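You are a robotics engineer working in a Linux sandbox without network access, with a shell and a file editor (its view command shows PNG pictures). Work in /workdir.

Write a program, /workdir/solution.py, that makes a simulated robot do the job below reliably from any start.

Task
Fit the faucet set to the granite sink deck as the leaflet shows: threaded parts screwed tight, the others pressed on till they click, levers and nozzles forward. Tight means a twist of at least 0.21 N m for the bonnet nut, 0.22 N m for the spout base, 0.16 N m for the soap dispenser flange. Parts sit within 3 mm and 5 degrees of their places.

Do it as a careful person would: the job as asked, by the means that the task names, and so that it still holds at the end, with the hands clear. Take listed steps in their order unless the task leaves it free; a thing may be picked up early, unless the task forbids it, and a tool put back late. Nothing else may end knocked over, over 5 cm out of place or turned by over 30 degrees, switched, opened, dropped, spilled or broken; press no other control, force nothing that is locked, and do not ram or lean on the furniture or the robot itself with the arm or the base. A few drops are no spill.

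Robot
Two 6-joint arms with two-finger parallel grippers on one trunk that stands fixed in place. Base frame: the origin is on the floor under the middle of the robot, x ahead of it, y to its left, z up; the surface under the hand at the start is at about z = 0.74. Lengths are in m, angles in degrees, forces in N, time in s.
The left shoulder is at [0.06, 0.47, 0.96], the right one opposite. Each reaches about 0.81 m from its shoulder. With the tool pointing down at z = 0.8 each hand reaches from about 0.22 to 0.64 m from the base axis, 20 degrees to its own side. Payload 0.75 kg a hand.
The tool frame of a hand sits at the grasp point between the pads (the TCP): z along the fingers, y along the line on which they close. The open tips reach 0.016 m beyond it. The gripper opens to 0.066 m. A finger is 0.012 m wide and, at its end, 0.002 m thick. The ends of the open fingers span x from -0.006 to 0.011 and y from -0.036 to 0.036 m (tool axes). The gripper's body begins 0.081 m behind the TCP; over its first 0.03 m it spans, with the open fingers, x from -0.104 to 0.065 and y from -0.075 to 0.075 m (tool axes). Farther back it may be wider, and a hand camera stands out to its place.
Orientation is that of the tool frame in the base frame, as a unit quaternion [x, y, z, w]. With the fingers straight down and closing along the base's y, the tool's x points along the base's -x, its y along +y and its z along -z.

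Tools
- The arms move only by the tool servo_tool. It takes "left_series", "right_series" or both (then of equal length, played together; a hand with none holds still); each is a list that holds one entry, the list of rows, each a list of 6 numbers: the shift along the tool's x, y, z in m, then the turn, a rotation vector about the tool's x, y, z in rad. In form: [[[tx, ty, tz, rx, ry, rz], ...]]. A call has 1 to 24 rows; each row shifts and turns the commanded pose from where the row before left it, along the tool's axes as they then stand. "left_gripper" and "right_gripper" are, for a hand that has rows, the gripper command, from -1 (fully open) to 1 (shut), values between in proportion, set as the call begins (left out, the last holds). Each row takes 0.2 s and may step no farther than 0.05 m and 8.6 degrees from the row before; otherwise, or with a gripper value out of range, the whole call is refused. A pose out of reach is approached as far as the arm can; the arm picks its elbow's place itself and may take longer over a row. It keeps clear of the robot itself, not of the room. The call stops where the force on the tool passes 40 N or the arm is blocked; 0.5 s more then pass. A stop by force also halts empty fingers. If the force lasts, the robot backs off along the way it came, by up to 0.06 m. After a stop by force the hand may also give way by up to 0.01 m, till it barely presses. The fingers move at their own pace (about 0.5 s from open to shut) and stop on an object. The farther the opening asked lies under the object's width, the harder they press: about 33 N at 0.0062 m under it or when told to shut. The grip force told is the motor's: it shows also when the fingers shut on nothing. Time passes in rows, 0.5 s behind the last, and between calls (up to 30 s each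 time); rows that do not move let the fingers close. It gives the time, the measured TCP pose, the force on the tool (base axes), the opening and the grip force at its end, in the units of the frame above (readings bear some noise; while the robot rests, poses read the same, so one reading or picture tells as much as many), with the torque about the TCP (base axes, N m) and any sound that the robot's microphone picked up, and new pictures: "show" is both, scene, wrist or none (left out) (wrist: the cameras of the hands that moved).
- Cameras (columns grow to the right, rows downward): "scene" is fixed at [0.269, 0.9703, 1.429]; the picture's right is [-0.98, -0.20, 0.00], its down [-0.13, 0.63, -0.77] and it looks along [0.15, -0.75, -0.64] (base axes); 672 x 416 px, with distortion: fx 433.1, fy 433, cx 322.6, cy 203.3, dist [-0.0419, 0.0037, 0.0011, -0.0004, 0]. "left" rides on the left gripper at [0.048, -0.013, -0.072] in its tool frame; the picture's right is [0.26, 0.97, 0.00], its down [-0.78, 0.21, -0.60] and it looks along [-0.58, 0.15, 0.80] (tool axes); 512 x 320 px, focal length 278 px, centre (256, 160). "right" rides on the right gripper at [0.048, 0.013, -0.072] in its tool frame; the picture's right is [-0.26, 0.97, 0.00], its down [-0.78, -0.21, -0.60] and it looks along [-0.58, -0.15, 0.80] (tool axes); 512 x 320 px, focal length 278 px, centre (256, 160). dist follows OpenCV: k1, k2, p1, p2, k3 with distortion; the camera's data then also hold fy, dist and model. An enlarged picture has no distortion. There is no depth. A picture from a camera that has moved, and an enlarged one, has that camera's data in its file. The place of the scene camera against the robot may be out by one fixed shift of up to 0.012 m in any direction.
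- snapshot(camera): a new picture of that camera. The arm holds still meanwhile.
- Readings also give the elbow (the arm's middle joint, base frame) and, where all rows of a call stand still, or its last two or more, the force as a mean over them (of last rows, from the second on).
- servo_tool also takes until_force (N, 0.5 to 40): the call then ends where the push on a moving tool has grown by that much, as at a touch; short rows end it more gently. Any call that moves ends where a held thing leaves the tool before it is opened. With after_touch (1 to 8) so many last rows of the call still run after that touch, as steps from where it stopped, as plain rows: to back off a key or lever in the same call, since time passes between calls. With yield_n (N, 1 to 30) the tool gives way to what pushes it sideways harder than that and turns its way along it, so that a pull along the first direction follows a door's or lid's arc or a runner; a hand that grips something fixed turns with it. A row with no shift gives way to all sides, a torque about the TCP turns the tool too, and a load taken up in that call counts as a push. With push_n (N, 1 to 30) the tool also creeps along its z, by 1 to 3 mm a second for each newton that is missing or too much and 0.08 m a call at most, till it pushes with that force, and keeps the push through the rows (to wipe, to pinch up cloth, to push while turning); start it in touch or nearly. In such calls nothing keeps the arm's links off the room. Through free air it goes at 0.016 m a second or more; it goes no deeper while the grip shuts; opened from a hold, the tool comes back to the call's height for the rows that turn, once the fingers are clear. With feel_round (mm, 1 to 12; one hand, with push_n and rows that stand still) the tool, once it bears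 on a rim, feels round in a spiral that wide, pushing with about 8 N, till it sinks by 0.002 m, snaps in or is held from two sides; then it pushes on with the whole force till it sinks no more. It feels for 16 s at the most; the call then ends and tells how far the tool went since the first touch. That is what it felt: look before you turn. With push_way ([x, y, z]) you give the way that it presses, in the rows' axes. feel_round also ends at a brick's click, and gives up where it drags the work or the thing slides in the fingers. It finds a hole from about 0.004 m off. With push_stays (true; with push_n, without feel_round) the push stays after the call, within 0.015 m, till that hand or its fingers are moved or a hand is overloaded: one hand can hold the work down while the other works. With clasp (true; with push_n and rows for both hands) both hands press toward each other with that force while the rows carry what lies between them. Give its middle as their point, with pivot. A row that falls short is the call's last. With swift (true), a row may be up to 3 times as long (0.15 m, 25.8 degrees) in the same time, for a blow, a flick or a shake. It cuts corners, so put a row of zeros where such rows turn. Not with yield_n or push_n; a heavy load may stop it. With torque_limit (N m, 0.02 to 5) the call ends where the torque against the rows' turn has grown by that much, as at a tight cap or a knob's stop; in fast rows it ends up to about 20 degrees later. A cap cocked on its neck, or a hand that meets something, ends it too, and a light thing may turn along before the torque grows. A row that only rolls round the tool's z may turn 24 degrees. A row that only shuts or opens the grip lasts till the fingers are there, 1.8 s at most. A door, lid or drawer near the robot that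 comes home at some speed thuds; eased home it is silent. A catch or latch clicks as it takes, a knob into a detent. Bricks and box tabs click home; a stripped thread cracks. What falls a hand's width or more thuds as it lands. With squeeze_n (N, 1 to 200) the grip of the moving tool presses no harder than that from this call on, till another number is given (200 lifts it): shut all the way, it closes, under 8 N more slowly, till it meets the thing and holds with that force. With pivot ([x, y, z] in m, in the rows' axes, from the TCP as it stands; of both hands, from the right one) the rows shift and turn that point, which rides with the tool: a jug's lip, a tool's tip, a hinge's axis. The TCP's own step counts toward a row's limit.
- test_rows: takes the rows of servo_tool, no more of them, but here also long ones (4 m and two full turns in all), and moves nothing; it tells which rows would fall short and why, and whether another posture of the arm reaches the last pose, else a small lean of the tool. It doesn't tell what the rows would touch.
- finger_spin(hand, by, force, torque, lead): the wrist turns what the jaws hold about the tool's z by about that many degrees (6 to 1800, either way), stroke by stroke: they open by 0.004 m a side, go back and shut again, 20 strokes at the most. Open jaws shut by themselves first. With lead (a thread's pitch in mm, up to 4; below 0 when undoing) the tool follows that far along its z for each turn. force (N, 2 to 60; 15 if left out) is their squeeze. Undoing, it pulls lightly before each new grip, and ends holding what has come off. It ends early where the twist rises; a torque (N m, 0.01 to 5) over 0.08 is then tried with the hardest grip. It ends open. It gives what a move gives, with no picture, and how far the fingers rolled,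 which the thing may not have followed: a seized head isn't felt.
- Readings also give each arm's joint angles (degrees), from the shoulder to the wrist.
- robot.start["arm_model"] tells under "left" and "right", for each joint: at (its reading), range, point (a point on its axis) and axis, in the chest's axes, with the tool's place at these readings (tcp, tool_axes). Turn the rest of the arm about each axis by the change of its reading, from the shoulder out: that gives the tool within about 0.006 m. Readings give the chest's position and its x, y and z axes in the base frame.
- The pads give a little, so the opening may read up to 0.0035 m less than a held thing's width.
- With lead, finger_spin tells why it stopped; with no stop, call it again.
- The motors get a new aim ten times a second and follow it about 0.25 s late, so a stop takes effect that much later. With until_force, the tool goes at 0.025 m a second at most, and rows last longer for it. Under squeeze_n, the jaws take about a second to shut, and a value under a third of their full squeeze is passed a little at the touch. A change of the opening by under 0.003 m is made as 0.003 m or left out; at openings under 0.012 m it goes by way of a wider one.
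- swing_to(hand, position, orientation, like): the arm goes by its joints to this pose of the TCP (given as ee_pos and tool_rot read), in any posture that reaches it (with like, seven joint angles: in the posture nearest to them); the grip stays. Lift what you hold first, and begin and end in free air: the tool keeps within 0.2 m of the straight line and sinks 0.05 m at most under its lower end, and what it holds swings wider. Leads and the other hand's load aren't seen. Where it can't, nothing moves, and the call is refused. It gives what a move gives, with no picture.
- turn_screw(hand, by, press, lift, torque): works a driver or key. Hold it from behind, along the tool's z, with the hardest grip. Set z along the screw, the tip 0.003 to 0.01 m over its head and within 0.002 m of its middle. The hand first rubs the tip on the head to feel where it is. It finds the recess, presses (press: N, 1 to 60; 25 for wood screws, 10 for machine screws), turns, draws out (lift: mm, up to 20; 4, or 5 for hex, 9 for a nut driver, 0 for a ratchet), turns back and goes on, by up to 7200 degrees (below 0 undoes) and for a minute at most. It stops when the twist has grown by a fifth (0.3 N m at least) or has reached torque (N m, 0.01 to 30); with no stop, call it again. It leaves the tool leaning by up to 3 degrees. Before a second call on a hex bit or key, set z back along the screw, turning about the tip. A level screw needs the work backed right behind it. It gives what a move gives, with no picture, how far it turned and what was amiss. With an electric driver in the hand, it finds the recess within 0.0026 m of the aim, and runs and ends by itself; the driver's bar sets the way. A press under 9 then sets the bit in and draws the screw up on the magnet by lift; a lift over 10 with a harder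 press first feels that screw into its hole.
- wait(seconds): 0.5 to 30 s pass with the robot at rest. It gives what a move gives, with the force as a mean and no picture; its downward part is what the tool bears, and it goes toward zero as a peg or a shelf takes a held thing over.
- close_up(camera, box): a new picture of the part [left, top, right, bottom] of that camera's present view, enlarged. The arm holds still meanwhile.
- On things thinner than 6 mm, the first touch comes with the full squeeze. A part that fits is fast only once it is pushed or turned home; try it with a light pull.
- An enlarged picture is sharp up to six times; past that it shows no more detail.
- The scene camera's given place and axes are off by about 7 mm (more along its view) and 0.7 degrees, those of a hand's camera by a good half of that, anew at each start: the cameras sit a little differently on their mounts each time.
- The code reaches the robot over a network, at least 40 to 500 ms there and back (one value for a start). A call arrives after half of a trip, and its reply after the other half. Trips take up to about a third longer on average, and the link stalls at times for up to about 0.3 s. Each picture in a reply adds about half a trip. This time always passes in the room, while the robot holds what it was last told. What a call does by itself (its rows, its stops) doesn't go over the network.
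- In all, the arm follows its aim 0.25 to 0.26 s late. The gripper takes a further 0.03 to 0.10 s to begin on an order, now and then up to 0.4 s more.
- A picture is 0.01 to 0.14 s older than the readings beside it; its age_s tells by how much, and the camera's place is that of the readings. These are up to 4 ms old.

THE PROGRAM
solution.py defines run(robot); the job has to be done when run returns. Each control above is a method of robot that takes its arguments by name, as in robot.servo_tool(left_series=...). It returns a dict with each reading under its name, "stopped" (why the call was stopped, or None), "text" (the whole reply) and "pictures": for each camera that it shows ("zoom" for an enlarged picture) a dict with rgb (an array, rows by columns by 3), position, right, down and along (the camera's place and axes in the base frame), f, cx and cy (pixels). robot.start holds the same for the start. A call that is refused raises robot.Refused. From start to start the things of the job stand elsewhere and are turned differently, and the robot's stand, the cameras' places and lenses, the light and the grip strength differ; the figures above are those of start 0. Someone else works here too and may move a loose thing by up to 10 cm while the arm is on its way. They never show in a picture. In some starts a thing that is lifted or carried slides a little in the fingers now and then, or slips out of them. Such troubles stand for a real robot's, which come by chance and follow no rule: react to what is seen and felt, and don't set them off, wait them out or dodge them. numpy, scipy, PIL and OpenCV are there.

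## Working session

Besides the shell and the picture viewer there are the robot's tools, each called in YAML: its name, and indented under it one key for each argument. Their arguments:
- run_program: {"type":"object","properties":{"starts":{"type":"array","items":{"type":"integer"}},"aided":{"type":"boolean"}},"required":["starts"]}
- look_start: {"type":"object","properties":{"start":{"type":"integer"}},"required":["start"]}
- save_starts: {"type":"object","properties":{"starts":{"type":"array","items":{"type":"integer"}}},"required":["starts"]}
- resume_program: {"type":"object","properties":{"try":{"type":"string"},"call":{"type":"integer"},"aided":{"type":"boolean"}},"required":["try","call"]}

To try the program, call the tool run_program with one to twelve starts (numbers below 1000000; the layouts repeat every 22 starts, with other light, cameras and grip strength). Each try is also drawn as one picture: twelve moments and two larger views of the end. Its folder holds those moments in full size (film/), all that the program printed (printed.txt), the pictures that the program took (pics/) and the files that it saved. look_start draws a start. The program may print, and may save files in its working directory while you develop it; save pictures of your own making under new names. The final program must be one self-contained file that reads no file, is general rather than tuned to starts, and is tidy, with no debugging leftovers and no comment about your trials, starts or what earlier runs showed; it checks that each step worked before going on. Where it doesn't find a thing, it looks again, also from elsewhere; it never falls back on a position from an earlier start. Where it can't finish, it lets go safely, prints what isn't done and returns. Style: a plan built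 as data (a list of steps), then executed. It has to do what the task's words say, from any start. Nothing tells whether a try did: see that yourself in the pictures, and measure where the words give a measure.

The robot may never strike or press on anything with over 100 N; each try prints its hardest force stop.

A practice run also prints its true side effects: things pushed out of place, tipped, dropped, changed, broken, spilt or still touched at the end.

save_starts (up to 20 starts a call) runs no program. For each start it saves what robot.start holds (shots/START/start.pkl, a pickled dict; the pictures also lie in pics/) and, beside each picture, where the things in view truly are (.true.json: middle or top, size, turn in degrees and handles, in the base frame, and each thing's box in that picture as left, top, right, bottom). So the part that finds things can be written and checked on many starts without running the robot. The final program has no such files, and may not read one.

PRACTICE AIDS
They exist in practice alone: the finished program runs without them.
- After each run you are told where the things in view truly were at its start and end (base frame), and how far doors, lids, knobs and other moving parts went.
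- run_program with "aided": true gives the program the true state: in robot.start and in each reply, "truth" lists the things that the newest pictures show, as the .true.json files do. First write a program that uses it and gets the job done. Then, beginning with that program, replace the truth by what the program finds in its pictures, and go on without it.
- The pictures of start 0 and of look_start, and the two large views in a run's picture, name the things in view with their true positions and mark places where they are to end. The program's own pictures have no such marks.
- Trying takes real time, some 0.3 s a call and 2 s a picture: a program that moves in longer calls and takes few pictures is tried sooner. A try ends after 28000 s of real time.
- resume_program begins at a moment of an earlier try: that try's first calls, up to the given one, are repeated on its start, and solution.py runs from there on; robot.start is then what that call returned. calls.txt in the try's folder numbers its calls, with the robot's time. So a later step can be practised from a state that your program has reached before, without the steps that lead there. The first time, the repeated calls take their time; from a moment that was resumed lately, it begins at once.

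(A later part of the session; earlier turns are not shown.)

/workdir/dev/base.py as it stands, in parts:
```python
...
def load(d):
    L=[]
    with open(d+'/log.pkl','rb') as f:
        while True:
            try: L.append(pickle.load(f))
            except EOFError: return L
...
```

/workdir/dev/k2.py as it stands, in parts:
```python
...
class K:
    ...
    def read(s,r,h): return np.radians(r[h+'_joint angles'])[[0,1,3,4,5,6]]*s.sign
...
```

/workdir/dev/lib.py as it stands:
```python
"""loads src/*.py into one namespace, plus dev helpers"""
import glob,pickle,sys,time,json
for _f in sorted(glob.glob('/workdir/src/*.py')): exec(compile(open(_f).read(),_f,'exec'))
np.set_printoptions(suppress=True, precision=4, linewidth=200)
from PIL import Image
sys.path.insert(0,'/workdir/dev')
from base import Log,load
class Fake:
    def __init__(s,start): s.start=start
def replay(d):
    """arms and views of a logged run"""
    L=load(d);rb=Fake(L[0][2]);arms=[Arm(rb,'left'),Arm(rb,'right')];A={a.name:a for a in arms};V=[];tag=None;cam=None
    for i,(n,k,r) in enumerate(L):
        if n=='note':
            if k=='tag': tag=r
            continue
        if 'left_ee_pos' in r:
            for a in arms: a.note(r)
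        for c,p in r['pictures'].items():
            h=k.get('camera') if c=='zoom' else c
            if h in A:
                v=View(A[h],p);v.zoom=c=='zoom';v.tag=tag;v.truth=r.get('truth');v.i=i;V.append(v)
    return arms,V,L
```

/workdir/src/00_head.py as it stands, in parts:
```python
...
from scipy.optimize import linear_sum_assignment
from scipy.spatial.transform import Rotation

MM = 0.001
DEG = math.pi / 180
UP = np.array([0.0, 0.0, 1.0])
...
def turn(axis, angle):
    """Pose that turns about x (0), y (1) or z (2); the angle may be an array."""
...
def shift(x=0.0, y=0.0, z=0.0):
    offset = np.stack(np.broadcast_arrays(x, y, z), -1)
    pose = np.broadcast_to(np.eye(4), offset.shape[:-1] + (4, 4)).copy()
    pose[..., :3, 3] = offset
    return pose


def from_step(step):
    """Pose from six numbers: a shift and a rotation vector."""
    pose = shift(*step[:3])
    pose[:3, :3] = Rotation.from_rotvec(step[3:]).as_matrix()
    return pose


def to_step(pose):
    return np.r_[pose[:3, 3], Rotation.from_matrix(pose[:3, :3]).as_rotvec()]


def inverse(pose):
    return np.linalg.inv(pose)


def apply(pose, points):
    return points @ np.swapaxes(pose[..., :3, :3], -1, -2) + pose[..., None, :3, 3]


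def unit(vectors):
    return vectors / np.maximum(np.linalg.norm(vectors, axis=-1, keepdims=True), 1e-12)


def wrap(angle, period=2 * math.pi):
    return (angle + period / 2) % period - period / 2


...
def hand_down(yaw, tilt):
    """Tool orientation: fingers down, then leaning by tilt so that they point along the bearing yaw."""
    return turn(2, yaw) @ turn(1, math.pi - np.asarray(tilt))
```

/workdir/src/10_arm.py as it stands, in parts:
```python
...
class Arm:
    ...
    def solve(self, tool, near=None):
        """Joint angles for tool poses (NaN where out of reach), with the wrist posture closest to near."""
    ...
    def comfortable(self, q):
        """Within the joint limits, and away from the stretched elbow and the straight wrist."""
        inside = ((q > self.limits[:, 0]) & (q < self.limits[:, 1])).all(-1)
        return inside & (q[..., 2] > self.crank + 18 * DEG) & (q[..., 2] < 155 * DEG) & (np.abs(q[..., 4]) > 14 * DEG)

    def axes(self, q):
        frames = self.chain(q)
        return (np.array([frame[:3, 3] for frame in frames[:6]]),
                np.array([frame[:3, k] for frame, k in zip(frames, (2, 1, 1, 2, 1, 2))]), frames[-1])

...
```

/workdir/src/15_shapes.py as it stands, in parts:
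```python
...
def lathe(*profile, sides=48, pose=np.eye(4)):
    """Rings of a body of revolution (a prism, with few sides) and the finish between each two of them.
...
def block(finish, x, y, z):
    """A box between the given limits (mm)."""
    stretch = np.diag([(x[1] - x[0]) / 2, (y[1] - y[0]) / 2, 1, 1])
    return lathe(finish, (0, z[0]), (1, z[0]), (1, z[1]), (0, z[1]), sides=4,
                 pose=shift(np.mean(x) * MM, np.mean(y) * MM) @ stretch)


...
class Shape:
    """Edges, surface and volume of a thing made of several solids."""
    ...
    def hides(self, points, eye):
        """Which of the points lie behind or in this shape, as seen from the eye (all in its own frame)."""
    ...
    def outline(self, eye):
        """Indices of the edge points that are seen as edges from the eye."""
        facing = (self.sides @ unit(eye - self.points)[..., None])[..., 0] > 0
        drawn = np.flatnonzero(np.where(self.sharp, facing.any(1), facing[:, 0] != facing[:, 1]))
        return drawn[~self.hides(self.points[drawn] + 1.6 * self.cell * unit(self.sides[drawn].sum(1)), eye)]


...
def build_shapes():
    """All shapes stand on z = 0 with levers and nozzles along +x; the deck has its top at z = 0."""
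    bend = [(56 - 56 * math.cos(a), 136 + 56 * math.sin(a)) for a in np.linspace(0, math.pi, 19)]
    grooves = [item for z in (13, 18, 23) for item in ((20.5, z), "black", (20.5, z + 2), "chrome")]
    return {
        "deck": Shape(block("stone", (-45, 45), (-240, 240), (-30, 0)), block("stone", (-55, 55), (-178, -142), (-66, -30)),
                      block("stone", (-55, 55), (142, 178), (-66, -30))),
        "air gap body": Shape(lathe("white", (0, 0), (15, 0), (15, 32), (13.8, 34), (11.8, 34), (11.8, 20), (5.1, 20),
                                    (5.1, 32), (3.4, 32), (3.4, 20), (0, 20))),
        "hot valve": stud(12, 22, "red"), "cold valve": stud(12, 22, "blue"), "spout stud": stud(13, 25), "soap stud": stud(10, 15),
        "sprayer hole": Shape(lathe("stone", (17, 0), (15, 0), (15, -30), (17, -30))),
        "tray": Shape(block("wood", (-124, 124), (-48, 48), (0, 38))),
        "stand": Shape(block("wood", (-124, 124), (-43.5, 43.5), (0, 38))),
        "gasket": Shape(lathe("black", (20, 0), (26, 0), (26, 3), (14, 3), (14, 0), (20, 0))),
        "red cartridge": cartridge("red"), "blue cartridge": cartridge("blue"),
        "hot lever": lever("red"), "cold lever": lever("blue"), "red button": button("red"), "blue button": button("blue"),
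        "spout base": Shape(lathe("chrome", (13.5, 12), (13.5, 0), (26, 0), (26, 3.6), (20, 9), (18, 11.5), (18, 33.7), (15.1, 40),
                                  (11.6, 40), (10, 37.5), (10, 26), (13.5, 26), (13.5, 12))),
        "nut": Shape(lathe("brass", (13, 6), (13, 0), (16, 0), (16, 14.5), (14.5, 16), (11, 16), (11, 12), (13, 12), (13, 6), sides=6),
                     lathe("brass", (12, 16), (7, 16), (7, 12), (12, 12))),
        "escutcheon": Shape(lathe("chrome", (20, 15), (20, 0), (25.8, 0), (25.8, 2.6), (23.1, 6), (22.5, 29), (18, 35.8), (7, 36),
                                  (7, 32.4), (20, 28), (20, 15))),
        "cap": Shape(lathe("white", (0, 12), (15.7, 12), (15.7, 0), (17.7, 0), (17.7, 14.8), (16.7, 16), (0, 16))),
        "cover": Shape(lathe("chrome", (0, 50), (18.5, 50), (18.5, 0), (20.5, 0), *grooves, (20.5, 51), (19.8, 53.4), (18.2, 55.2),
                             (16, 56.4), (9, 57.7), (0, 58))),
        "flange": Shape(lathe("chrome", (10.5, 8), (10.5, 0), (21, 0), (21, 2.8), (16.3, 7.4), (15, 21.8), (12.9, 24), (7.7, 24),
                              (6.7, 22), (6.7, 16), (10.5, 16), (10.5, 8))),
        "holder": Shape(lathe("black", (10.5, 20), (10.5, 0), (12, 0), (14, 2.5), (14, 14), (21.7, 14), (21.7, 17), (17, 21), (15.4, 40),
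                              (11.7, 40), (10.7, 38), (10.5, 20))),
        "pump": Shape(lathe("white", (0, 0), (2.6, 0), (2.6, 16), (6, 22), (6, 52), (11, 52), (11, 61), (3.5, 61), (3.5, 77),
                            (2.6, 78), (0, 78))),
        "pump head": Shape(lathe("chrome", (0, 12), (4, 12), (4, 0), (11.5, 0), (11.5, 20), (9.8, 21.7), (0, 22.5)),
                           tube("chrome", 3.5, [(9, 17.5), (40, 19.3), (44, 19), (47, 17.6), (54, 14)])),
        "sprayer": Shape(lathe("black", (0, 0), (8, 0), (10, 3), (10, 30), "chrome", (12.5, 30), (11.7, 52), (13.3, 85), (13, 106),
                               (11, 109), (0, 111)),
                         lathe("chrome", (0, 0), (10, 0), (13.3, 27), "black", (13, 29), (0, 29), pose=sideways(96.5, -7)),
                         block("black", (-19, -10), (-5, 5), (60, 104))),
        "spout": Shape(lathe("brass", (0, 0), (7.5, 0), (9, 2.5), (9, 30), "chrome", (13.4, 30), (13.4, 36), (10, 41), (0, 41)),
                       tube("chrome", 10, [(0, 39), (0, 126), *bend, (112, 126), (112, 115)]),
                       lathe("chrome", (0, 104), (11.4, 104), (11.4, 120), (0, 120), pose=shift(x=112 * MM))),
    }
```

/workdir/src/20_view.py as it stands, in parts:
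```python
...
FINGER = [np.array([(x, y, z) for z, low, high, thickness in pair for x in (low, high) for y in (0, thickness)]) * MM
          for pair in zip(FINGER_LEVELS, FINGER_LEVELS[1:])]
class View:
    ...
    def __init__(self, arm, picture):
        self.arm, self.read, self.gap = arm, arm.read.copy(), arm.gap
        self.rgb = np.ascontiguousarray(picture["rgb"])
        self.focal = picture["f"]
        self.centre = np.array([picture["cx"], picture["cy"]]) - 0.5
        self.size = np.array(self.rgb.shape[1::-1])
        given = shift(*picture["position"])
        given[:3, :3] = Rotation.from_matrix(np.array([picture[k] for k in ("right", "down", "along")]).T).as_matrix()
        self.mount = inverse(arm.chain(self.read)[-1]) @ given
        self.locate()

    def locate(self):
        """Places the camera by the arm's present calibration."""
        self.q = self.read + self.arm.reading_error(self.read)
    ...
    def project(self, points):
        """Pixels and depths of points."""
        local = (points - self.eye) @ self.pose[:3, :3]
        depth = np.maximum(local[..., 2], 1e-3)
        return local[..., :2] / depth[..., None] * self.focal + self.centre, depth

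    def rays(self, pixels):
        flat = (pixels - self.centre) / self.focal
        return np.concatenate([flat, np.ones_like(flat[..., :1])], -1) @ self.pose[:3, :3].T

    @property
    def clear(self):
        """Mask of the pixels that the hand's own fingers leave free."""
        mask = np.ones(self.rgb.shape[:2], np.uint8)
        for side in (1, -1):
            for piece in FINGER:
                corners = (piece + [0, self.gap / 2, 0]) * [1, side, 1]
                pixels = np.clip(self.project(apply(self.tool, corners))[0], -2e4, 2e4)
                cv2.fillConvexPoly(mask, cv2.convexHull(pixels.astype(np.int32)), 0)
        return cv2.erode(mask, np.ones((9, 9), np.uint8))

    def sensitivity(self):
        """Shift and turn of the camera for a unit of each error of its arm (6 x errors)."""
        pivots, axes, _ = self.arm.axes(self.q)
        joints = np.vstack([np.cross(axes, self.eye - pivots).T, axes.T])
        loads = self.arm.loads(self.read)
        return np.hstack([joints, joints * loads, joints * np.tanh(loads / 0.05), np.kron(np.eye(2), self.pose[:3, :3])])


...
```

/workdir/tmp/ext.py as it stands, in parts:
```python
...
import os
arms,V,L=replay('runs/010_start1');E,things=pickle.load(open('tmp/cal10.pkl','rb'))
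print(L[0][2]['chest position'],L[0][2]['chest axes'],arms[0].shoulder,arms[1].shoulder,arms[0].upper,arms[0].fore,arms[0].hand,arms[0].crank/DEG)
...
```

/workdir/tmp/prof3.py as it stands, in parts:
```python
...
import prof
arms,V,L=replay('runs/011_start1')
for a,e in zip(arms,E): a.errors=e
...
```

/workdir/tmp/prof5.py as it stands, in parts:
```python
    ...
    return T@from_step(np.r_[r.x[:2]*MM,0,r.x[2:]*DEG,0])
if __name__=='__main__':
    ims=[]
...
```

View /workdir/tmp/a.png

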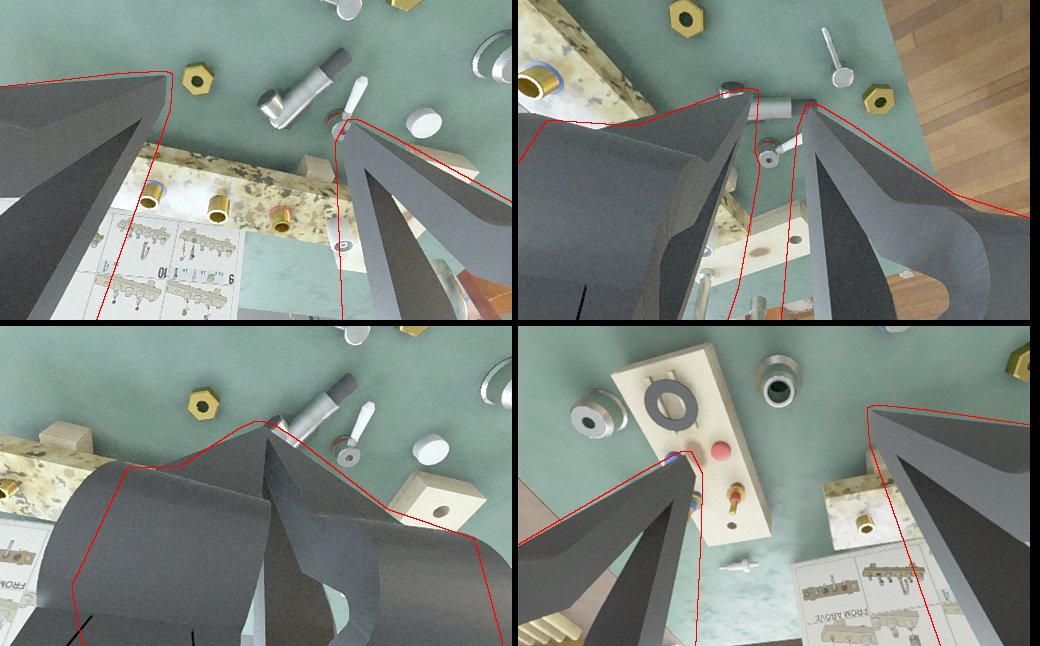

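```bash
cd /workdir; sed -i 's/^FINGER_LEVELS = .*/FINGER_LEVELS = [(16.5, -2, 8, 2), (0, -9, 12, 8), (-35, -23, 20, 19), (-47, -28, 27, 24), (-58, -27, 21, 26)]/' src/20_view.py
cat > src/30_fit.py <<'E'
# ---------------------------------------------------------------- fitting shapes to pictures

def gradients(rgb):
    """Colour gradients along the columns and rows, and the strength at which an edge stands out of the grain."""
    smooth = np.sqrt(cv2.GaussianBlur(rgb.astype(np.float32), (0, 0), 0.7) + 6)
    along_x, along_y = cv2.Sobel(smooth, cv2.CV_32F, 1, 0, scale=1 / 8), cv2.Sobel(smooth, cv2.CV_32F, 0, 1, scale=1 / 8)
    return along_x, along_y, 0.08 + 2 * float(np.percentile(np.sqrt((along_x ** 2 + along_y ** 2).sum(2)), 25))


def edge_field(along_x, along_y, floor):
    """Edge strength from 0 to 1 as complex numbers that point at twice the angle of the edge's normal."""
    xx, yy, xy = (along_x ** 2).sum(2), (along_y ** 2).sum(2), (along_x * along_y).sum(2)
    return np.dstack([xx - yy, 2 * xy]) / (xx + yy + floor ** 2)[..., None]


def look_up(image, pixels):
    """Interpolates an image at an array of pixels (rows x columns x 2)."""
    return cv2.remap(image, pixels.astype(np.float32), None, cv2.INTER_LINEAR)


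class Sighting:
    """The edges of a shape that a view shows, and the picture around them at about grain metres a pixel."""

    def __init__(self, shape, pose, view, grain, others=(), margin=8):
        self.view = view
        index = shape.outline(apply(inverse(pose), view.eye[None])[0])
        index = index[::len(index) // 400 + 1]
        points = apply(pose, shape.points[index])
        seen = view.shows(points, others)
        self.local, self.tangents = shape.points[index[seen]], shape.tangents[index[seen]]
        self.share = seen.mean() if len(seen) else 0
        if seen.sum() < 12:
            self.share = 0
            return
        pixels, depth = view.project(points[seen])
        self.scale = min(1, np.median(depth) / view.focal / grain)
        self.grain = np.median(depth) / view.focal / self.scale
        self.corner = np.maximum(pixels.min(0) - margin / self.scale, 0).astype(int)
        right, bottom = (pixels.max(0) + margin / self.scale).astype(int)
        crop = view.rgb[self.corner[1]:bottom, self.corner[0]:right]
        self.gradients = gradients(cv2.resize(crop, None, fx=self.scale, fy=self.scale, interpolation=cv2.INTER_AREA))

    def pixels(self, points):
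        return (self.view.project(points)[0] - self.corner + 0.5) * self.scale - 0.5

    def place(self, poses):
        """Points, pixels and image normals of the edges."""
        points = apply(poses, self.local)
        pixels = self.pixels(points)
        along = unit(self.pixels(apply(poses, self.local + 0.1 * MM * self.tangents)) - pixels)
        return points, pixels, along[..., ::-1] * [1, -1]

    def rate(self, poses):
        """How well the edges match at each of many poses."""
        _, pixels, normals = self.place(poses)
        found = look_up(cv2.GaussianBlur(edge_field(*self.gradients), (0, 0), 0.7), pixels)
        return (found[..., 0] * (normals[..., 0] ** 2 - normals[..., 1] ** 2) + found[..., 1] * 2 * normals.prod(-1)).mean(-1)

    def search(self, pose, frame):
        """Edges of the picture within 5 pixels across each edge point (offsets and strengths), and how a
        step of the pose in the frame moves the points that way."""
        points, pixels, normals = self.place(pose)
        offsets = np.arange(-5, 5.1, 0.5)
        spots = pixels[:, None] + offsets[:, None] * normals[:, None]
        along_x, along_y = (look_up(image, spots) for image in self.gradients[:2])
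        nx, ny = normals.T[..., None, None]
        across = np.linalg.norm(along_x * nx + along_y * ny, axis=2)
        before, here, after = across[:, :-2], across[:, 1:-1], across[:, 2:]
        peak = (here > before) & (here >= after)
        offsets = offsets[1:-1] + peak * 0.25 * (before - after) / np.minimum(before - 2 * here + after, -1e-9)
        strength = peak * np.maximum(here - 2 * np.linalg.norm(along_y * nx - along_x * ny, axis=2)[:, 1:-1], 0) ** 2
        moves = np.concatenate([np.broadcast_to(frame[:3, None, :3].transpose(2, 1, 0), (3,) + points.shape),
                                np.cross(frame[:3, :3].T[:, None], points - frame[:3, 3])])
        effect = ((self.pixels(points + 1e-5 * moves) - pixels) * normals).sum(-1).T / 1e-5
        return offsets, strength / (strength + self.gradients[2] ** 2), effect


def sightings(shape, pose, views, grain, others=(), margin=8):
    found = [Sighting(shape, pose, view, grain, others, margin) for view in views]
    return [sighting for sighting in found if sighting.share]


def refine(shape, pose, views, spread, frame=None, others=(), grains=(1.2, 0.6, 0.3)):
    """Fits a pose to the views and returns it with the share of its edges that were found.

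    The spread gives the likely shift (mm) and turn (degrees) of the pose along the frame's axes.
    """
    frame = shift(*apply(pose, shape.middle[None])[0]) if frame is None else frame
    stiffness = (np.array(spread) * np.repeat([MM, DEG], 3)) ** -2.0
    start, step, score = inverse(frame) @ pose, np.zeros(6), 0.0
    for grain in grains:
        seen = sightings(shape, pose, views, grain * MM, others)
        if not seen:
            return pose, 0.0
        for widths in ((2.5, 1.8, 1.3, 1.0), (1.0, 0.8, 0.7)):
            offsets, strength, effect = map(np.concatenate, zip(*[sighting.search(pose, frame) for sighting in seen]))
            trust = np.concatenate([np.full(len(s.local), 40 * s.share / len(s.local) / (0.1 + (0.15 * MM / s.grain) ** 2))
                                    for s in seen])
            change = np.zeros(6)
            for width in widths:
                match = strength * np.exp(-0.5 * ((offsets - (effect @ change)[:, None]) / width) ** 2)
                weights = match * (trust / (match.sum(1) + 0.15))[:, None]
                change = np.linalg.solve(effect.T * weights.sum(1) @ effect + np.diag(stiffness),
                                         effect.T @ (weights * offsets).sum(1) - stiffness * step)
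            step += change
            pose = frame @ from_step(step) @ start
        if grain >= 0.6:
            score = np.average(match.max(1), weights=trust)
    return pose, score
E
python3 - <<'E'
s=open('/workdir/src/20_view.py').read()
old=s[s.index("    @property\n    def clear"):s.index("    def sensitivity")]
new='''    def free_of_fingers(self):
        mask = np.ones(self.rgb.shape[:2], np.uint8)
        for side, piece in itertools.product((1, -1), FINGER):
            corners = (piece + [0, self.gap / 2, 0]) * [1, side, 1]
            pixels = np.clip(self.project(apply(self.tool, corners))[0], -2e4, 2e4)
            cv2.fillConvexPoly(mask, cv2.convexHull(pixels.astype(np.int32)), 0)
        return cv2.erode(mask, np.ones((1, int(self.focal / 25)), np.uint8), borderValue=1) & cv2.erode(
            mask, np.ones((int(self.focal / 25), 1), np.uint8), borderValue=1)

    def shows(self, points, others=()):
        """Which points are in the picture, with no finger and none of the other (shape, pose) in front."""
        pixels = np.rint(self.project(points)[0])
        seen = ((pixels >= 3) & (pixels < self.size - 3)).all(-1)
        seen[seen] = self.clear[tuple(pixels[seen].astype(int).T[::-1])]
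        for shape, pose in others:
            if seen.any():
                local = inverse(pose)
                seen[seen] = ~shape.hides(apply(local, points[seen] + 2.5 * MM * unit(self.eye - points[seen])),
                                          apply(local, self.eye[None])[0])
        return seen

'''
s=s.replace(old,new).replace("""        self.locate()

    def locate""","""        self.locate()
        self.clear = self.free_of_fingers()

    def locate""")
open('/workdir/src/20_view.py','w').write(s)
E
cat > dev/draw.py <<'E'
from lib import *
def overlay(shape,pose,v,size=300,others=(),extra=(),text=None,pad=1.15,upright=True):
    P=apply(pose,shape.points[shape.outline(apply(inverse(pose),v.eye[None])[0])]);p=v.project(P)[0]
    p=np.clip(p,0,v.size);c=(p.min(0)+p.max(0))/2;h=max((p.max(0)-p.min(0)).max()/2*pad,8);s=size/2/h*(-1 if upright else 1)
    M=np.array([[s,0,size/2-c[0]*s],[0,s,size/2-c[1]*s]]);im=cv2.warpAffine(v.rgb,M,(size,size),flags=cv2.INTER_CUBIC)
    for (sh,po),col in zip([(shape,pose)]+list(extra),[(255,0,255),(0,255,255),(255,255,0),(255,128,0)]*9):
        P=apply(po,sh.points[sh.outline(apply(inverse(po),v.eye[None])[0])]);P=P[v.shows(P,others)]
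        for x in v.project(P)[0]*s+M[:,2]: cv2.circle(im,tuple(np.rint(x*16).astype(int).tolist()),12,col,-1,cv2.LINE_AA,4)
    if text: cv2.putText(im,text,(3,12),0,.42,(255,255,0),1)
    return im
def sheet(ims,W=1500,fn='tmp/a.png'):
    x=y=h=0;S=np.zeros((6000,W,3),np.uint8)
    for im in ims:
        if x+im.shape[1]>W: x=0;y+=h+3;h=0
        S[y:y+im.shape[0],x:x+im.shape[1]]=im[:,:W];x+=im.shape[1]+3;h=max(h,im.shape[0])
    Image.fromarray(S[:y+h]).save('/workdir/'+fn)
E
cat > tmp/fit1.py <<'E'
import sys; sys.path.insert(0,'/workdir/dev')
from draw import *
E,things=pickle.load(open('tmp/cal10.pkl','rb'));Zs=[];Vs=[]
for d in('010','011'):
    arms,V,L=replay(f'runs/{d}_start1')
    for a,e in zip(arms,E): a.errors=e
    for v in V: v.locate()
    Zs.append([v for v in V if v.zoom]);Vs+=[v for v in V if not v.zoom and v.tag=='cal']
Y,Z=Zs;S=build_shapes();z=.7365
def ax(a,b,x=UP):
    a,b=np.array(a),np.array(b);z=unit(b-a);y=unit(np.cross(z,x));T=shift(*a);T[:3,:3]=np.c_[np.cross(y,z),y,z];return T
J=[('escutcheon',shift(.3868,.4119,z),Y[0:3]),('escutcheon',shift(.4334,-.3573,z),Y[36:39]),('spout base',shift(.4508,-.1522,z),Y[52:55]),('nut',shift(.4942,.0984,z)@turn(2,143*DEG),Y[12:15]),
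('gasket',shift(.4362,-.2567,z+.046),Y[39:42]),('red button',shift(.4977,-.2298,z+.03),Y[43:46]),('red cartridge',shift(.5536,-.2307,z+.028),Y[30:33]),
('hot lever',shift(.5053,.2742,z)@turn(2,-178*DEG),Y[9:12]),('cold lever',shift(.4171,-.0359,z)@turn(2,-153*DEG),Y[46:49]),
('air gap body',shift(.6242,.3121,z+.065),Y[18:21]),('hot valve',shift(.6233,.2316,z+.0655),Y[21:24]),('spout stud',shift(.6204,.1521,z+.066),Y[24:27]),('sprayer hole',shift(.6178,-.0092,z+.066),Y[55:58]),('soap stud',shift(.6167,-.0891,z+.066),Y[58:61]),
('pump head',shift(.385,.2256,.7355)@turn(2,-93.4*DEG),Z[0:4]),('cap',shift(.4795,.3792,.735),Z[8:12]),('flange',shift(.3663,-.1547,z),Z[23:27]),('holder',shift(.5766,-.3694,.736),Z[27:31]),
('pump',ax([.7373,-.3328,.7368],[.7268,-.2577,.7498]),Z[31:34]),('cover',ax([.3954,.1125,.756],[.3462,.0907,.756]),Z[4:8]),('sprayer',ax([.4252,.2456,.7461],[.5128,.1984,.7557],np.array([-.46,-.88,-.1])),Z[19:23]+Y[3:6]),
('spout',shift(.7231,.4304,.7445)@turn(2,180*DEG),Y[15:18]+Z[12:19])]
if __name__=='__main__':
    ims=[];out=[]
    for n,T,vs in J:
        t=time.time();lying=n in('pump','cover','sprayer','spout');P,s=refine(S[n],T,vs,[3,3,3]+[3 if lying else .1]*2+[10],grains=(1.2,.6,.3,.3))
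        print(n,round(s,2),(to_step(inverse(T)@P)/np.repeat([MM,DEG],3)).round(1),round(time.time()-t,2));out.append(P)
        ims.append(overlay(S[n],P,vs[{'pump head':2,'cover':3,'sprayer':3,'pump':2}.get(n,0)],310,text=n))
    sheet(ims,1570);pickle.dump(out,open('tmp/poses1.pkl','wb'))
E
python3 tmp/fit1.py
```

```text
escutcheon 0.67 [-0.1 -0.  -1.6 -0.   0.1 -3.6] 0.05
escutcheon 0.64 [-0.2 -0.   0.2  0.   0.  -6.3] 0.05
spout base 0.57 [-0.   0.  -0.1  0.   0.1 -2.5] 0.05
nut 0.63 [-0.  -0.  -0.1  0.1 -0.1  0.5] 0.03
gasket 0.78 [-0.  -0.   0.1 -0.1  0.2  0.8] 0.03
red button 0.54 [ 0.  -0.  -0.6 -0.   0.   7.2] 0.02
red cartridge 0.47 [ 0.  -0.1 -0.3 -0.1  0.1  2.4] 0.03
hot lever 0.44 [ 0.1 -0.  -1.6  0.  -0.   0.4] 0.05
cold lever 0.48 [ 0.3 -0.   0.   0.  -0.1  0.5] 0.05
air gap body 0.52 [-0.3  0.   0.2 -0.   0.1  8.1] 0.04
hot valve 0.52 [-0.  -0.1  0.  -0.  -0.  -1. ] 0.03
spout stud 0.42 [-0.2 -0.  -0.3 -0.1  0.   5.8] 0.03
sprayer hole 0.74 [ 0.2 -0.  -0.  -0.2  0.1 -8.9] 0.02
soap stud 0.39 [-0.1  0.  -0.3 -0.  -0.1 -6.2] 0.02
pump head 0.39 [-0.  -0.9  0.3 -0.  -0.1  0.6] 0.04
cap 0.61 [-0.3 -0.2 -0.5 -0.   0.  -9.8] 0.04
flange 0.58 [-0.1  0.1  0.2 -0.   0.1 -4.1] 0.05
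holder 0.61 [-0.2 -0.  -0.2 -0.   0.1  4.5] 0.06
pump 0.51 [ 0.5 -0.4 -0.5 -0.4 -0.6  0.4] 0.03
cover 0.34 [ 2.9 -1.  -1.3 -2.7  1.2  1.5] 0.07
sprayer 0.31 [-0.1 -1.5  0.  -4.6  0.1 -6.3] 0.12
spout 0.42 [ 0.6 -0.1 -0.1 -0.2 -0.7  0.5] 0.18
```

View /workdir/tmp/a.png

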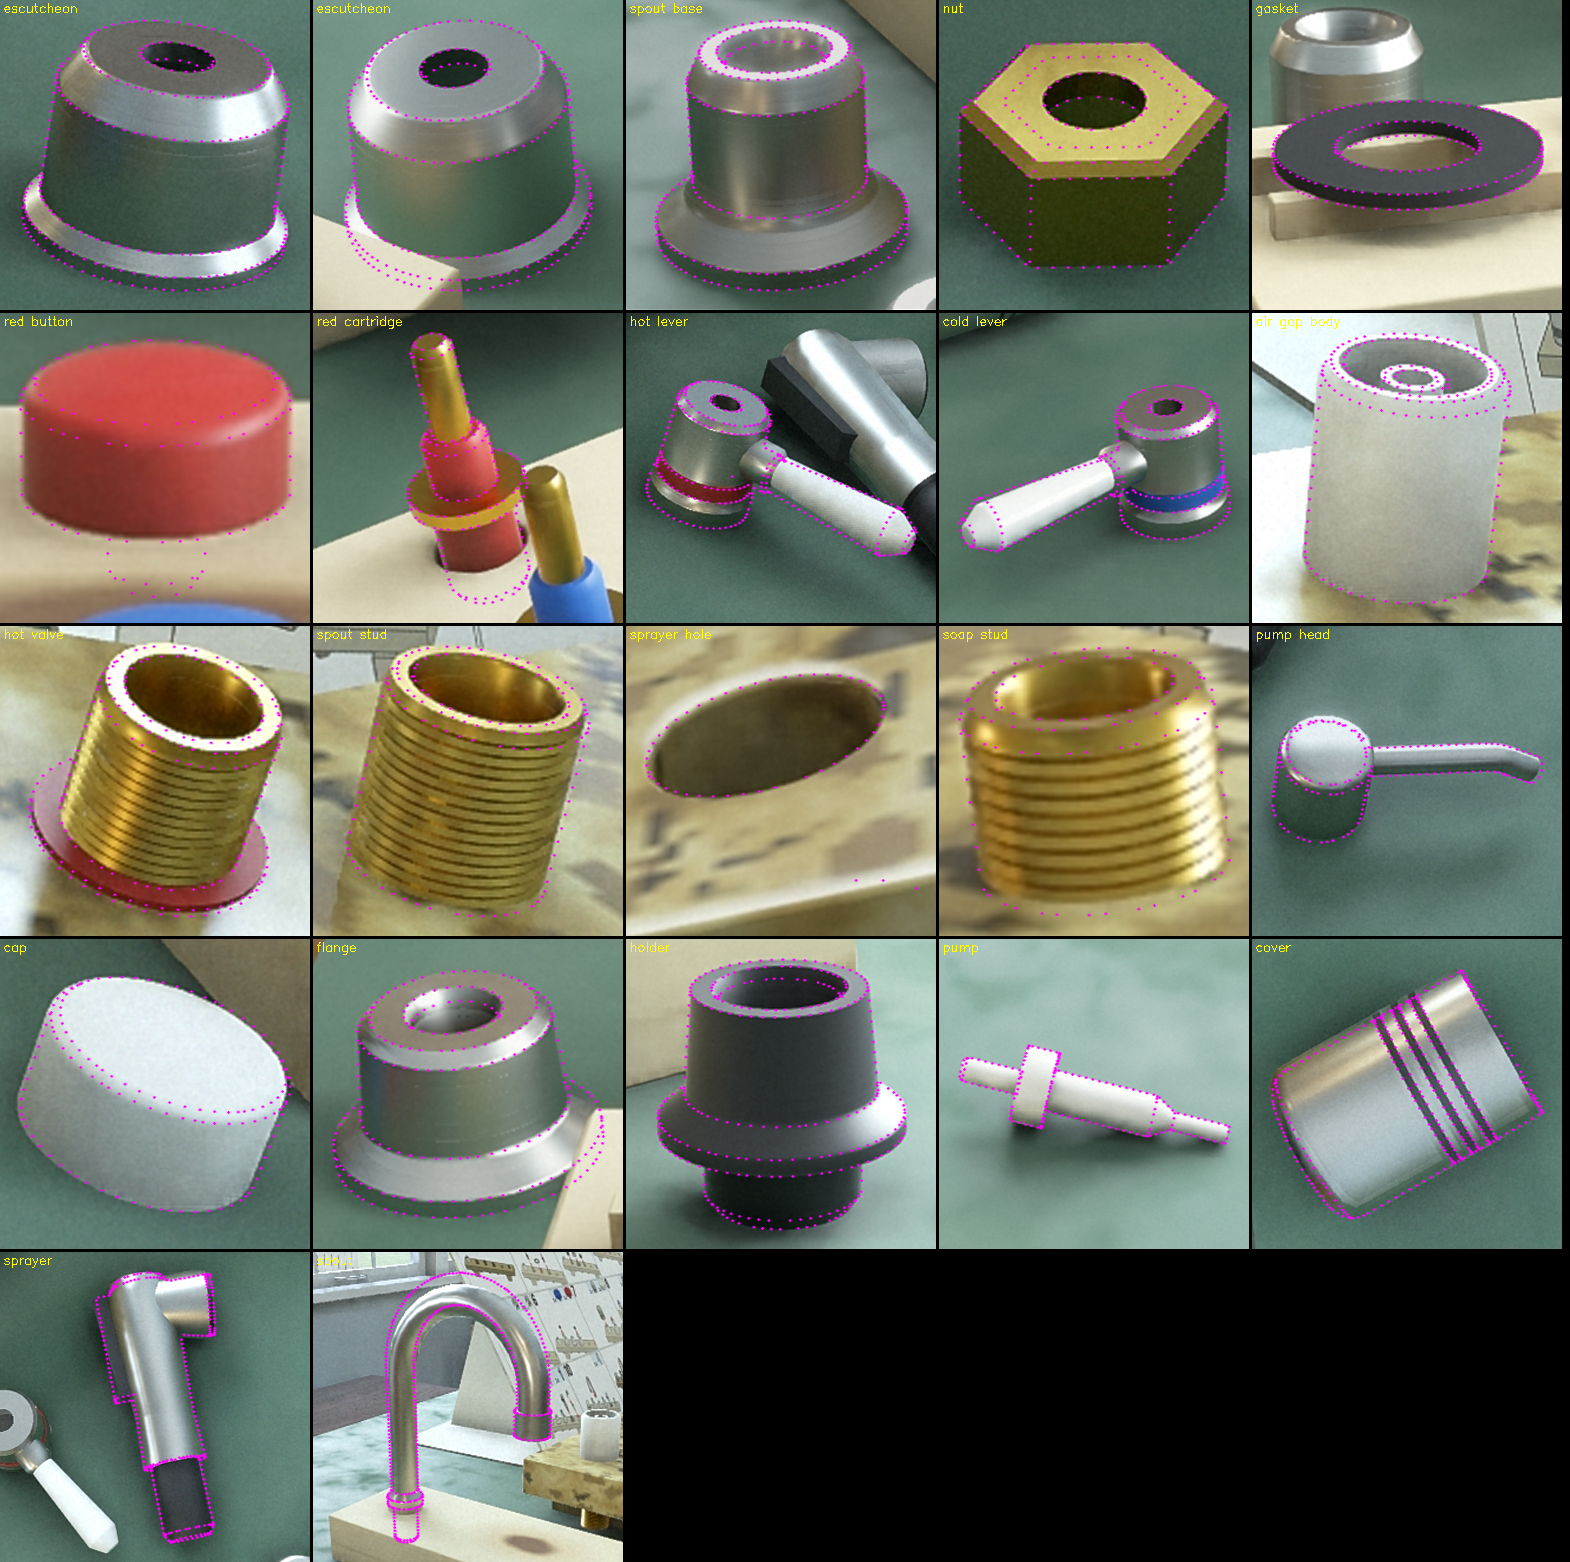

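```bash
cd /workdir
python3 - <<'E'
s=open('/workdir/src/15_shapes.py').read()
s=s.replace('''Shape(lathe("brass", (13, 6), (13, 0), (16, 0), (16, 14.5), (14.5, 16), (11, 16), (11, 12), (13, 12), (13, 6), sides=6),
                     lathe("brass", (12, 16), (7, 16), (7, 12), (12, 12))),''','''Shape(lathe("brass", (12, 0), (16, 0), (16, 14.5), (14.5, 16), (9, 16), sides=6),
                     lathe("brass", (12, 16), (7, 16), (7, 12), (13, 12), (13, 0), (14, 0))),''')
s=s.replace("136 + 56 * math.sin(a)","133.5 + 56 * math.sin(a)").replace("(0, 126), *bend, (112, 126)","(0, 124), *bend, (112, 124)")
open('/workdir/src/15_shapes.py','w').write(s)
E
cat > src/40_scene.py <<'E'
# ---------------------------------------------------------------- what is where

@dataclass(eq=False)
class Thing:
    kind: str
    shape: Shape
    pose: np.ndarray
    loose: bool = False

    @property
    def middle(self):
        return apply(self.pose, self.shape.middle[None])[0]


def thinned(points, spacing):
    return points[np.unique(np.floor(points / spacing), axis=0, return_index=True)[1]]


class Hand:
    """Points on the gripper, each with the index of the margin that it has to keep from things."""

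    def __init__(self):
        grid = np.stack(np.meshgrid(*[np.linspace(0, 1, 24)] * 3), -1).reshape(-1, 3)
        u, v, w = grid[((grid == 0) | (grid == 1)).any(1)].T[..., None]
        finger = np.vstack([sum(share * ((1 - u) * ((1 - v) * level[0] + v * level[1]) + u * ((1 - v) * level[2] + v * level[3]))
                                for share, level in ((1 - w, piece[:4]), (w, piece[4:]))) for piece in FINGER])
        tip = np.vstack([FINGER[0][:4], thinned(finger[finger[:, 2] > -8 * MM], 3.5 * MM)])
        root = thinned(finger[finger[:, 2] <= -8 * MM], 8 * MM)
        boxes = [((-42, 16), (-78, 78), (-104, -68)), ((16, 62), (-26, 26), (-100, -66)),
                 ((-120, -42), (-30, 30), (-144, -95)), ((-42, 22), (-34, 34), (-230, -104))]
        self.finger = np.vstack([tip, root])
        self.body = np.vstack([thinned(Shape(block("", *box)).surface, 16 * MM) for box in boxes])
        self.margins = np.r_[np.tile(np.repeat([0, 1], [len(tip), len(root)]), 2), np.full(len(self.body), 2)]

    def points(self, gap):
        finger = self.finger + [0, gap / 2, 0]
        return np.vstack([finger, finger * [1, -1, 1], self.body])


class Relief:
    """Height maps of the things on the table, grown by several margins."""

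    CELL, CORNER, SIZE = 1.5 * MM, np.array([0.1, -0.85]), (620, 1160)
    MARGINS = np.array([1.5, 4.5, 9, 18]) * MM

    def __init__(self, table, things, clutter):
        self.table = table
        heights = np.zeros(self.SIZE, np.float32)
        for thing in things:
            points = apply(thing.pose, thing.shape.surface)
            np.maximum.at(heights, self.cells(points), points[:, 2])
        heights = cv2.morphologyEx(heights, cv2.MORPH_CLOSE, np.ones((5, 5)))
        rough = np.zeros_like(heights)
        np.maximum.at(rough, self.cells(clutter), clutter[:, 2])
        heights = np.maximum(heights, cv2.dilate(rough, np.ones((13, 13))))
        self.maps = np.array([margin + cv2.dilate(heights, cv2.getStructuringElement(
            cv2.MORPH_ELLIPSE, (2 * round(margin / self.CELL) + 1,) * 2)) for margin in self.MARGINS])

    def cells(self, points):
        cells = np.clip(((points[..., :2] - self.CORNER) / self.CELL).astype(int), 0, np.array(self.SIZE) - 1)
        return cells[..., 0], cells[..., 1]

    def touches(self, points, margins):
        """Which points come closer to a thing than their margins."""
        return points[..., 2] < self.maps[(margins, *self.cells(points))]

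    def crowding(self, points, margins):
        """For each set of points: infinite if it hits something, else growing as it comes near things."""
        hits = (self.touches(points, margins) | (points[..., 2] < self.table + self.MARGINS[margins])).any(-1)
        return np.where(hits, np.inf, np.sqrt(self.touches(points, margins + 1).sum(-1)) * 0.1)


class Scene:
    def __init__(self):
        self.shapes, self.hand = build_shapes(), Hand()
        self.things, self.clutter, self.table = [], np.zeros((0, 3)), TABLE

    def add(self, kind, pose, loose=False):
        self.things.append(Thing(kind, self.shapes[kind], pose, loose))
        return self.things[-1]

    def first(self, kind):
        return next(thing for thing in self.things if thing.kind == kind)

    def relief(self, *without):
        return Relief(self.table, [thing for thing in self.things if thing not in without], self.clutter)

    def around(self, point, *without):
        """(shape, pose) of the things that may hide a point."""
        return [(thing.shape, thing.pose) for thing in self.things
                if thing not in without and np.linalg.norm(thing.middle - point) < thing.shape.radius + 0.12]
E
cat > src/50_grasp.py <<'E'
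# ---------------------------------------------------------------- grasps

SPINS = np.arange(0, 360, 10) * DEG
PITCHES = np.arange(-170, 181, 10) * DEG
STEEPEST = 62 * DEG


@dataclass(frozen=True)
class Grip:
    """A round or hexagonal stretch of a part that the fingers may close on (mm), along the z axis of place."""
    low: float
    high: float
    width: float
    opening: float = 0.0
    sides: int = 0
    place: tuple = (0.0, 0.0, 0.0)
    cost: float = 0.0

    @property
    def gap(self):
        return min((self.opening or self.width + 16) * MM, GRIP_OPEN)

    def poses(self):
        """Tool poses in the part's frame, by spin about the stretch and pitch from its top."""
        length, pitch = self.high - self.low, PITCHES
        pad_z = 16.5 - np.minimum(length / 2, 9 - 3 * np.sin(pitch) ** 2)
        pad_x = 3 + np.clip(2 * np.sin(2 * pitch), -1, 1) * max(0, 5 - length / 3)
        corners = (16.5 - pad_z) * -np.cos(pitch) - (np.array([[-2], [8]]) - pad_x) * np.sin(pitch)
        middle = (self.low + self.high) / 2
        height = np.where(np.cos(pitch) > 0, np.maximum(middle, self.low - corners.min(0)), np.minimum(middle, self.high - corners.max(0)))
        x, z, lean = self.place
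        return (shift(x * MM, 0, z * MM) @ turn(1, lean * DEG) @ turn(2, SPINS)[:, None]
                @ shift(z=height * MM) @ hand_down(0, pitch) @ shift(-pad_x * MM, 0, -pad_z * MM))


def on_bend(angle):
    """A grip on the gooseneck, so many degrees into its bend."""
    a = angle * DEG
    return Grip(-9, 9, 20, 40, place=(56 - 56 * math.cos(a), 133.5 + 56 * math.sin(a), angle), cost=(angle / 50) ** 2)


GRIPS = {
    "gasket": [Grip(-4, 7, 52, 66)],
    "cartridge": [Grip(25.5, 36, 12.6, 30)],
    "spout base": [Grip(14, 34, 36)],
    "nut": [Grip(2.5, 15, 32, sides=6)],
    "escutcheon": [Grip(10, 29, 45.5)],
    "lever": [Grip(14, 30, 27), Grip(20, 30, 27, cost=0.3)],
    "button": [Grip(10, 17, 22, 36)],
    "cap": [Grip(2.5, 15, 35.4)],
    "cover": [Grip(27, 51, 41)],
    "flange": [Grip(9, 22, 31)],
    "holder": [Grip(23, 40, 32)],
    "pump": [Grip(53.5, 61, 22)],
    "pump head": [Grip(3, 20, 23)],
    "sprayer": [Grip(34, 58, 24), Grip(60, 80, 25.5, cost=0.1), Grip(88, 106, 26, cost=0.2)],
    "spout": [Grip(50, 70, 20, 40), Grip(108, 128, 20, 40), on_bend(20), on_bend(40), on_bend(60)],
}
KEYED = ("lever", "pump head", "sprayer", "spout")


def family(kind):
    """The kind without its colour."""
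    return kind.split(" ", 1)[1] if kind.startswith(("red ", "blue ", "hot ", "cold ")) else kind


class Grasps:
    """All the ways to hold one kind of part, as arrays by grip, spin and pitch."""

    def __init__(self, kind, shape, hand):
        self.hand, self.grips, self.keyed = hand, GRIPS[family(kind)], family(kind) in KEYED
        self.poses = np.array([grip.poses() for grip in self.grips])
        self.costs = np.zeros(self.poses.shape[:3])
        room = ndimage.distance_transform_edt(~np.pad(shape.solid, 14)) * shape.cell
        for grip, poses, costs in zip(self.grips, self.poses, self.costs):
            costs += grip.cost
            if grip.sides:
                costs[np.abs(wrap(SPINS, 2 * math.pi / grip.sides)) > DEG] = np.inf
            for gap, back in itertools.product(((grip.width + 7) * MM, grip.gap), (0, 15 * MM)):
                cells = shape.cells(apply(poses if self.keyed else poses[:1], hand.points(gap) - [0, 0, back])) + 14
                free = room[tuple(np.moveaxis(np.clip(cells, 0, np.array(room.shape) - 1), -1, 0))]
                costs += np.where((free < np.array([0.5, 0.5, 6])[hand.margins] * MM).any(-1), np.inf, 0)

    def rate(self, arm, pose, relief, wanted=True, any_spin=False):
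        """Cost of each grasp for a part at this pose: infinite where the arm can't take it and lift it."""
        costs = np.where(wanted, self.costs.min(1, keepdims=True) + 0 * self.poses[..., 0, 0] if any_spin else self.costs, np.inf)
        tools = pose @ self.poses
        costs[-tools[..., 2, 2] < math.cos(STEEPEST)] = np.inf
        for grip, grip_costs, grip_tools in zip(self.grips, costs, tools):
            index = np.isfinite(grip_costs)
            grip_costs[index] += posture_costs(arm, grip_tools[index])
            for gap in (grip.gap, grip.width * MM):
                index = np.isfinite(grip_costs)
                grip_costs[index] += relief.crowding(apply(grip_tools[index], self.hand.points(gap)), self.hand.margins) / 2
        return costs

    def shared(self, costs):
        """A round part may be turned in the hand at no cost, so any spin counts for all."""
        return costs if self.keyed else np.broadcast_to(costs.min(1, keepdims=True), costs.shape)


def posture_costs(arm, tools):
    """Infinite where the arm can't stand at the tool pose and just above it; else low for an easy posture."""
    q, above = arm.solve(tools), arm.solve(shift(z=0.05) @ tools)
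    wrist = tools[..., :3, 3] - arm.hand * tools[..., :3, 2]
    fine = arm.comfortable(q) & arm.comfortable(above) & (wrist[..., 0] > 0.16) & (np.abs(q[..., 3] - above[..., 3]) < 40 * DEG)
    bend = np.minimum(q[..., 2], above[..., 2]) - arm.crank
    cost = (((tools[..., 2, 0] + 0.35) / 0.6) ** 2 + (tools[..., 2, 1] / 0.5) ** 2 + (22 * DEG / bend) ** 3 + (20 * DEG / np.abs(q[..., 4])) ** 3
            + (q[..., 3] / (100 * DEG)) ** 4 + (q[..., 5] / (140 * DEG)) ** 4)
    return np.where(fine, cost, np.inf)


def resting(shape, way):
    """Pose of the shape on the plane z = 0, on the face of its hull that looks most nearly the given way."""
    hull = ConvexHull(shape.points)
    areas = np.linalg.norm(np.cross(*np.diff(shape.points[hull.simplices], axis=1).transpose(1, 0, 2)), axis=1)
    lengths = np.ptp(shape.points[hull.simplices], axis=1).max(1)
    face = hull.equations[np.argmax(lengths * (hull.equations[:, :3] @ unit(np.array(way, float)) > 0.6) + areas)]
    pose = np.eye(4)
    pose[:3, :3] = Rotation.align_vectors([-UP], [face[:3]])[0].as_matrix()
    middle = apply(pose, shape.middle[None])[0]
    return shift(-middle[0], -middle[1], -face[3]) @ pose
E
sed -i 's/^from scipy.spatial.transform import Rotation/from scipy.spatial import ConvexHull\nfrom scipy.spatial.transform import Rotation/' src/00_head.py
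cat > dev/world1.py <<'E'
"""hand-made scene of start 1"""
from lib import *
def world1():
    sc=Scene();sc.table=z=.7362
    names=['escutcheon','escutcheon','spout base','nut','gasket','red button','red cartridge','hot lever','cold lever','air gap body','hot valve','spout stud','sprayer hole','soap stud','pump head','cap','flange','holder','pump','cover','sprayer','spout']
    for n,P in zip(names,pickle.load(open('/workdir/tmp/poses1.pkl','rb'))): sc.add(n,P,family(n) in GRIPS)
    sc.add('cold valve',shift(.62,.0715,.8024));sc.add('deck',shift(.6204,.1115,.8022)@turn(2,178.92*DEG))
    sc.add('tray',shift(.5205,-.2585,z)@turn(2,-.9*DEG));sc.add('stand',shift(.637,.427,z-.001))
    sc.add('blue cartridge',shift(.5527,-.2869,.7645),True);sc.add('blue button',shift(.4968,-.2855,.766),True);sc.add('nut',shift(.3581,.2753,.7355)@turn(2,-63.5*DEG),True)
    return sc
E
cat > tmp/t.py <<'E'
import sys; sys.path.insert(0,'/workdir/dev')
from world1 import *
arms,V,L=replay('runs/011_start1');sc=world1();print(len(sc.hand.margins))
D=sc.first('deck').pose
G={'gasket':(-40,0),'red cartridge':(-120,1),'blue cartridge':(40,1),'spout base':(-40,3),'nut':(40,13),'escutcheon':(40,0),'hot lever':(-120,37),'cold lever':(40,37),'red button':(-120,61),'cap':(-200,20),'cover':(-200,0),'flange':(200,0),'holder':(120,-14),'pump':(200,-28),'pump head':(200,36),'sprayer':(120,-4),'spout':(-40,13)}
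for k,(y,z) in G.items():
    t=time.time();th=sc.first(k);g=Grasps(k,th.shape,sc.hand);t1=time.time();R=sc.relief(th);t2=time.time();s=''
    for a in arms:
        p=g.rate(a,th.pose,R);q=g.rate(a,D@shift(0,y*MM,z*MM),R,any_spin=not g.keyed);tot=p+g.shared(q);i=np.unravel_index(tot.argmin(),tot.shape)
        s+=f' | {a.name} pick {np.isfinite(p).sum()} {p.min():.1f} goal {np.isfinite(q).sum()} {q.min():.1f} both {tot.min():.1f} g{i[0]} spin {SPINS[i[1]]/DEG:.0f} pitch {PITCHES[i[2]]/DEG:.0f}'
    print(k,np.isfinite(g.costs).sum(),s,round(t1-t,1),round(t2-t1,2),round(time.time()-t2,2))
for k in('pump','sprayer','cover','red button','red cartridge','holder'):
    T=resting(sc.shapes[k],(0,1,0));print(k,T[2])
E
python3 tmp/t.py
```

```text
929
gasket 1296  | left pick 0 inf goal 0 inf both inf g0 spin 0 pitch -170 | right pick 346 0.4 goal 0 inf both inf g0 spin 0 pitch -170 0.0 0.04 0.05
red cartridge 576  | left pick 0 inf goal 131 0.2 both inf g0 spin 0 pitch -170 | right pick 232 0.1 goal 0 inf both inf g0 spin 0 pitch -170 0.0 0.06 0.05
blue cartridge 576  | left pick 0 inf goal 43 0.7 both inf g0 spin 0 pitch -170 | right pick 280 0.2 goal 0 inf both inf g0 spin 0 pitch -170 0.0 0.04 0.04
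spout base 828  | left pick 0 inf goal 83 0.4 both inf g0 spin 0 pitch -170 | right pick 238 0.2 goal 0 inf both inf g0 spin 0 pitch -170 0.0 0.04 0.06
nut 216  | left pick 21 0.2 goal 44 0.8 both 1.6 g0 spin 240 pitch 40 | right pick 0 inf goal 0 inf both inf g0 spin 0 pitch -170 0.0 0.05 0.01
escutcheon 1296  | left pick 295 0.4 goal 40 0.6 both 1.0 g0 spin 350 pitch 40 | right pick 0 inf goal 0 inf both inf g0 spin 0 pitch -170 0.0 0.04 0.05
hot lever 1178  | left pick 231 0.2 goal 149 0.2 both 0.6 g0 spin 190 pitch 20 | right pick 0 inf goal 0 inf both inf g0 spin 0 pitch -170 0.5 0.04 0.05
cold lever 1178  | left pick 74 0.2 goal 56 0.6 both 1.2 g0 spin 150 pitch 40 | right pick 228 0.2 goal 0 inf both inf g0 spin 0 pitch -170 0.4 0.04 0.05
red button 1296  | left pick 0 inf goal 117 0.2 both inf g0 spin 0 pitch -170 | right pick 263 0.5 goal 0 inf both inf g0 spin 0 pitch -170 0.0 0.04 0.05
cap 1296  | left pick 0 inf goal 36 0.5 both inf g0 spin 0 pitch -170 | right pick 0 inf goal 0 inf both inf g0 spin 0 pitch -170 0.0 0.04 0.04
cover 1296  | left pick 107 0.3 goal 126 0.1 both 3.5 g0 spin 180 pitch 60 | right pick 32 0.4 goal 0 inf both inf g0 spin 0 pitch -170 0.0 0.04 0.04
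flange 756  | left pick 10 0.7 goal 0 inf both inf g0 spin 0 pitch -170 | right pick 280 0.3 goal 52 0.5 both 1.2 g0 spin 340 pitch 30 0.0 0.04 0.05
holder 756  | left pick 0 inf goal 7 1.3 both inf g0 spin 0 pitch -170 | right pick 222 0.2 goal 18 1.1 both 2.2 g0 spin 20 pitch 50 0.0 0.04 0.04
pump 1296  | left pick 0 inf goal 0 inf both inf g0 spin 0 pitch -170 | right pick 0 inf goal 53 0.5 both inf g0 spin 0 pitch -170 0.0 0.04 0.01
pump head 644  | left pick 132 0.4 goal 0 inf both inf g0 spin 0 pitch -170 | right pick 0 inf goal 25 0.5 both inf g0 spin 0 pitch -170 0.2 0.04 0.03
sprayer 1523  | left pick 11 0.3 goal 6 2.0 both inf g0 spin 0 pitch -170 | right pick 0 inf goal 11 1.4 both inf g0 spin 0 pitch -170 0.9 0.05 0.02
spout 2745  | left pick 44 1.1 goal 91 0.9 both 2.3 g3 spin 180 pitch 0 | right pick 0 inf goal 0 inf both inf g0 spin 0 pitch -170 1.2 0.04 0.03
pump [ 0.601  -0.7833  0.159   0.0025]
sprayer [-0.4925 -0.8531  0.1723  0.0092]
cover [-0.2588 -0.9659  0.      0.0205]
red button [ 0.3827 -0.9239  0.      0.011 ]
red cartridge [-0.1269 -0.9635 -0.2357  0.0167]
holder [-0.536  -0.8022 -0.2631  0.0253]
```

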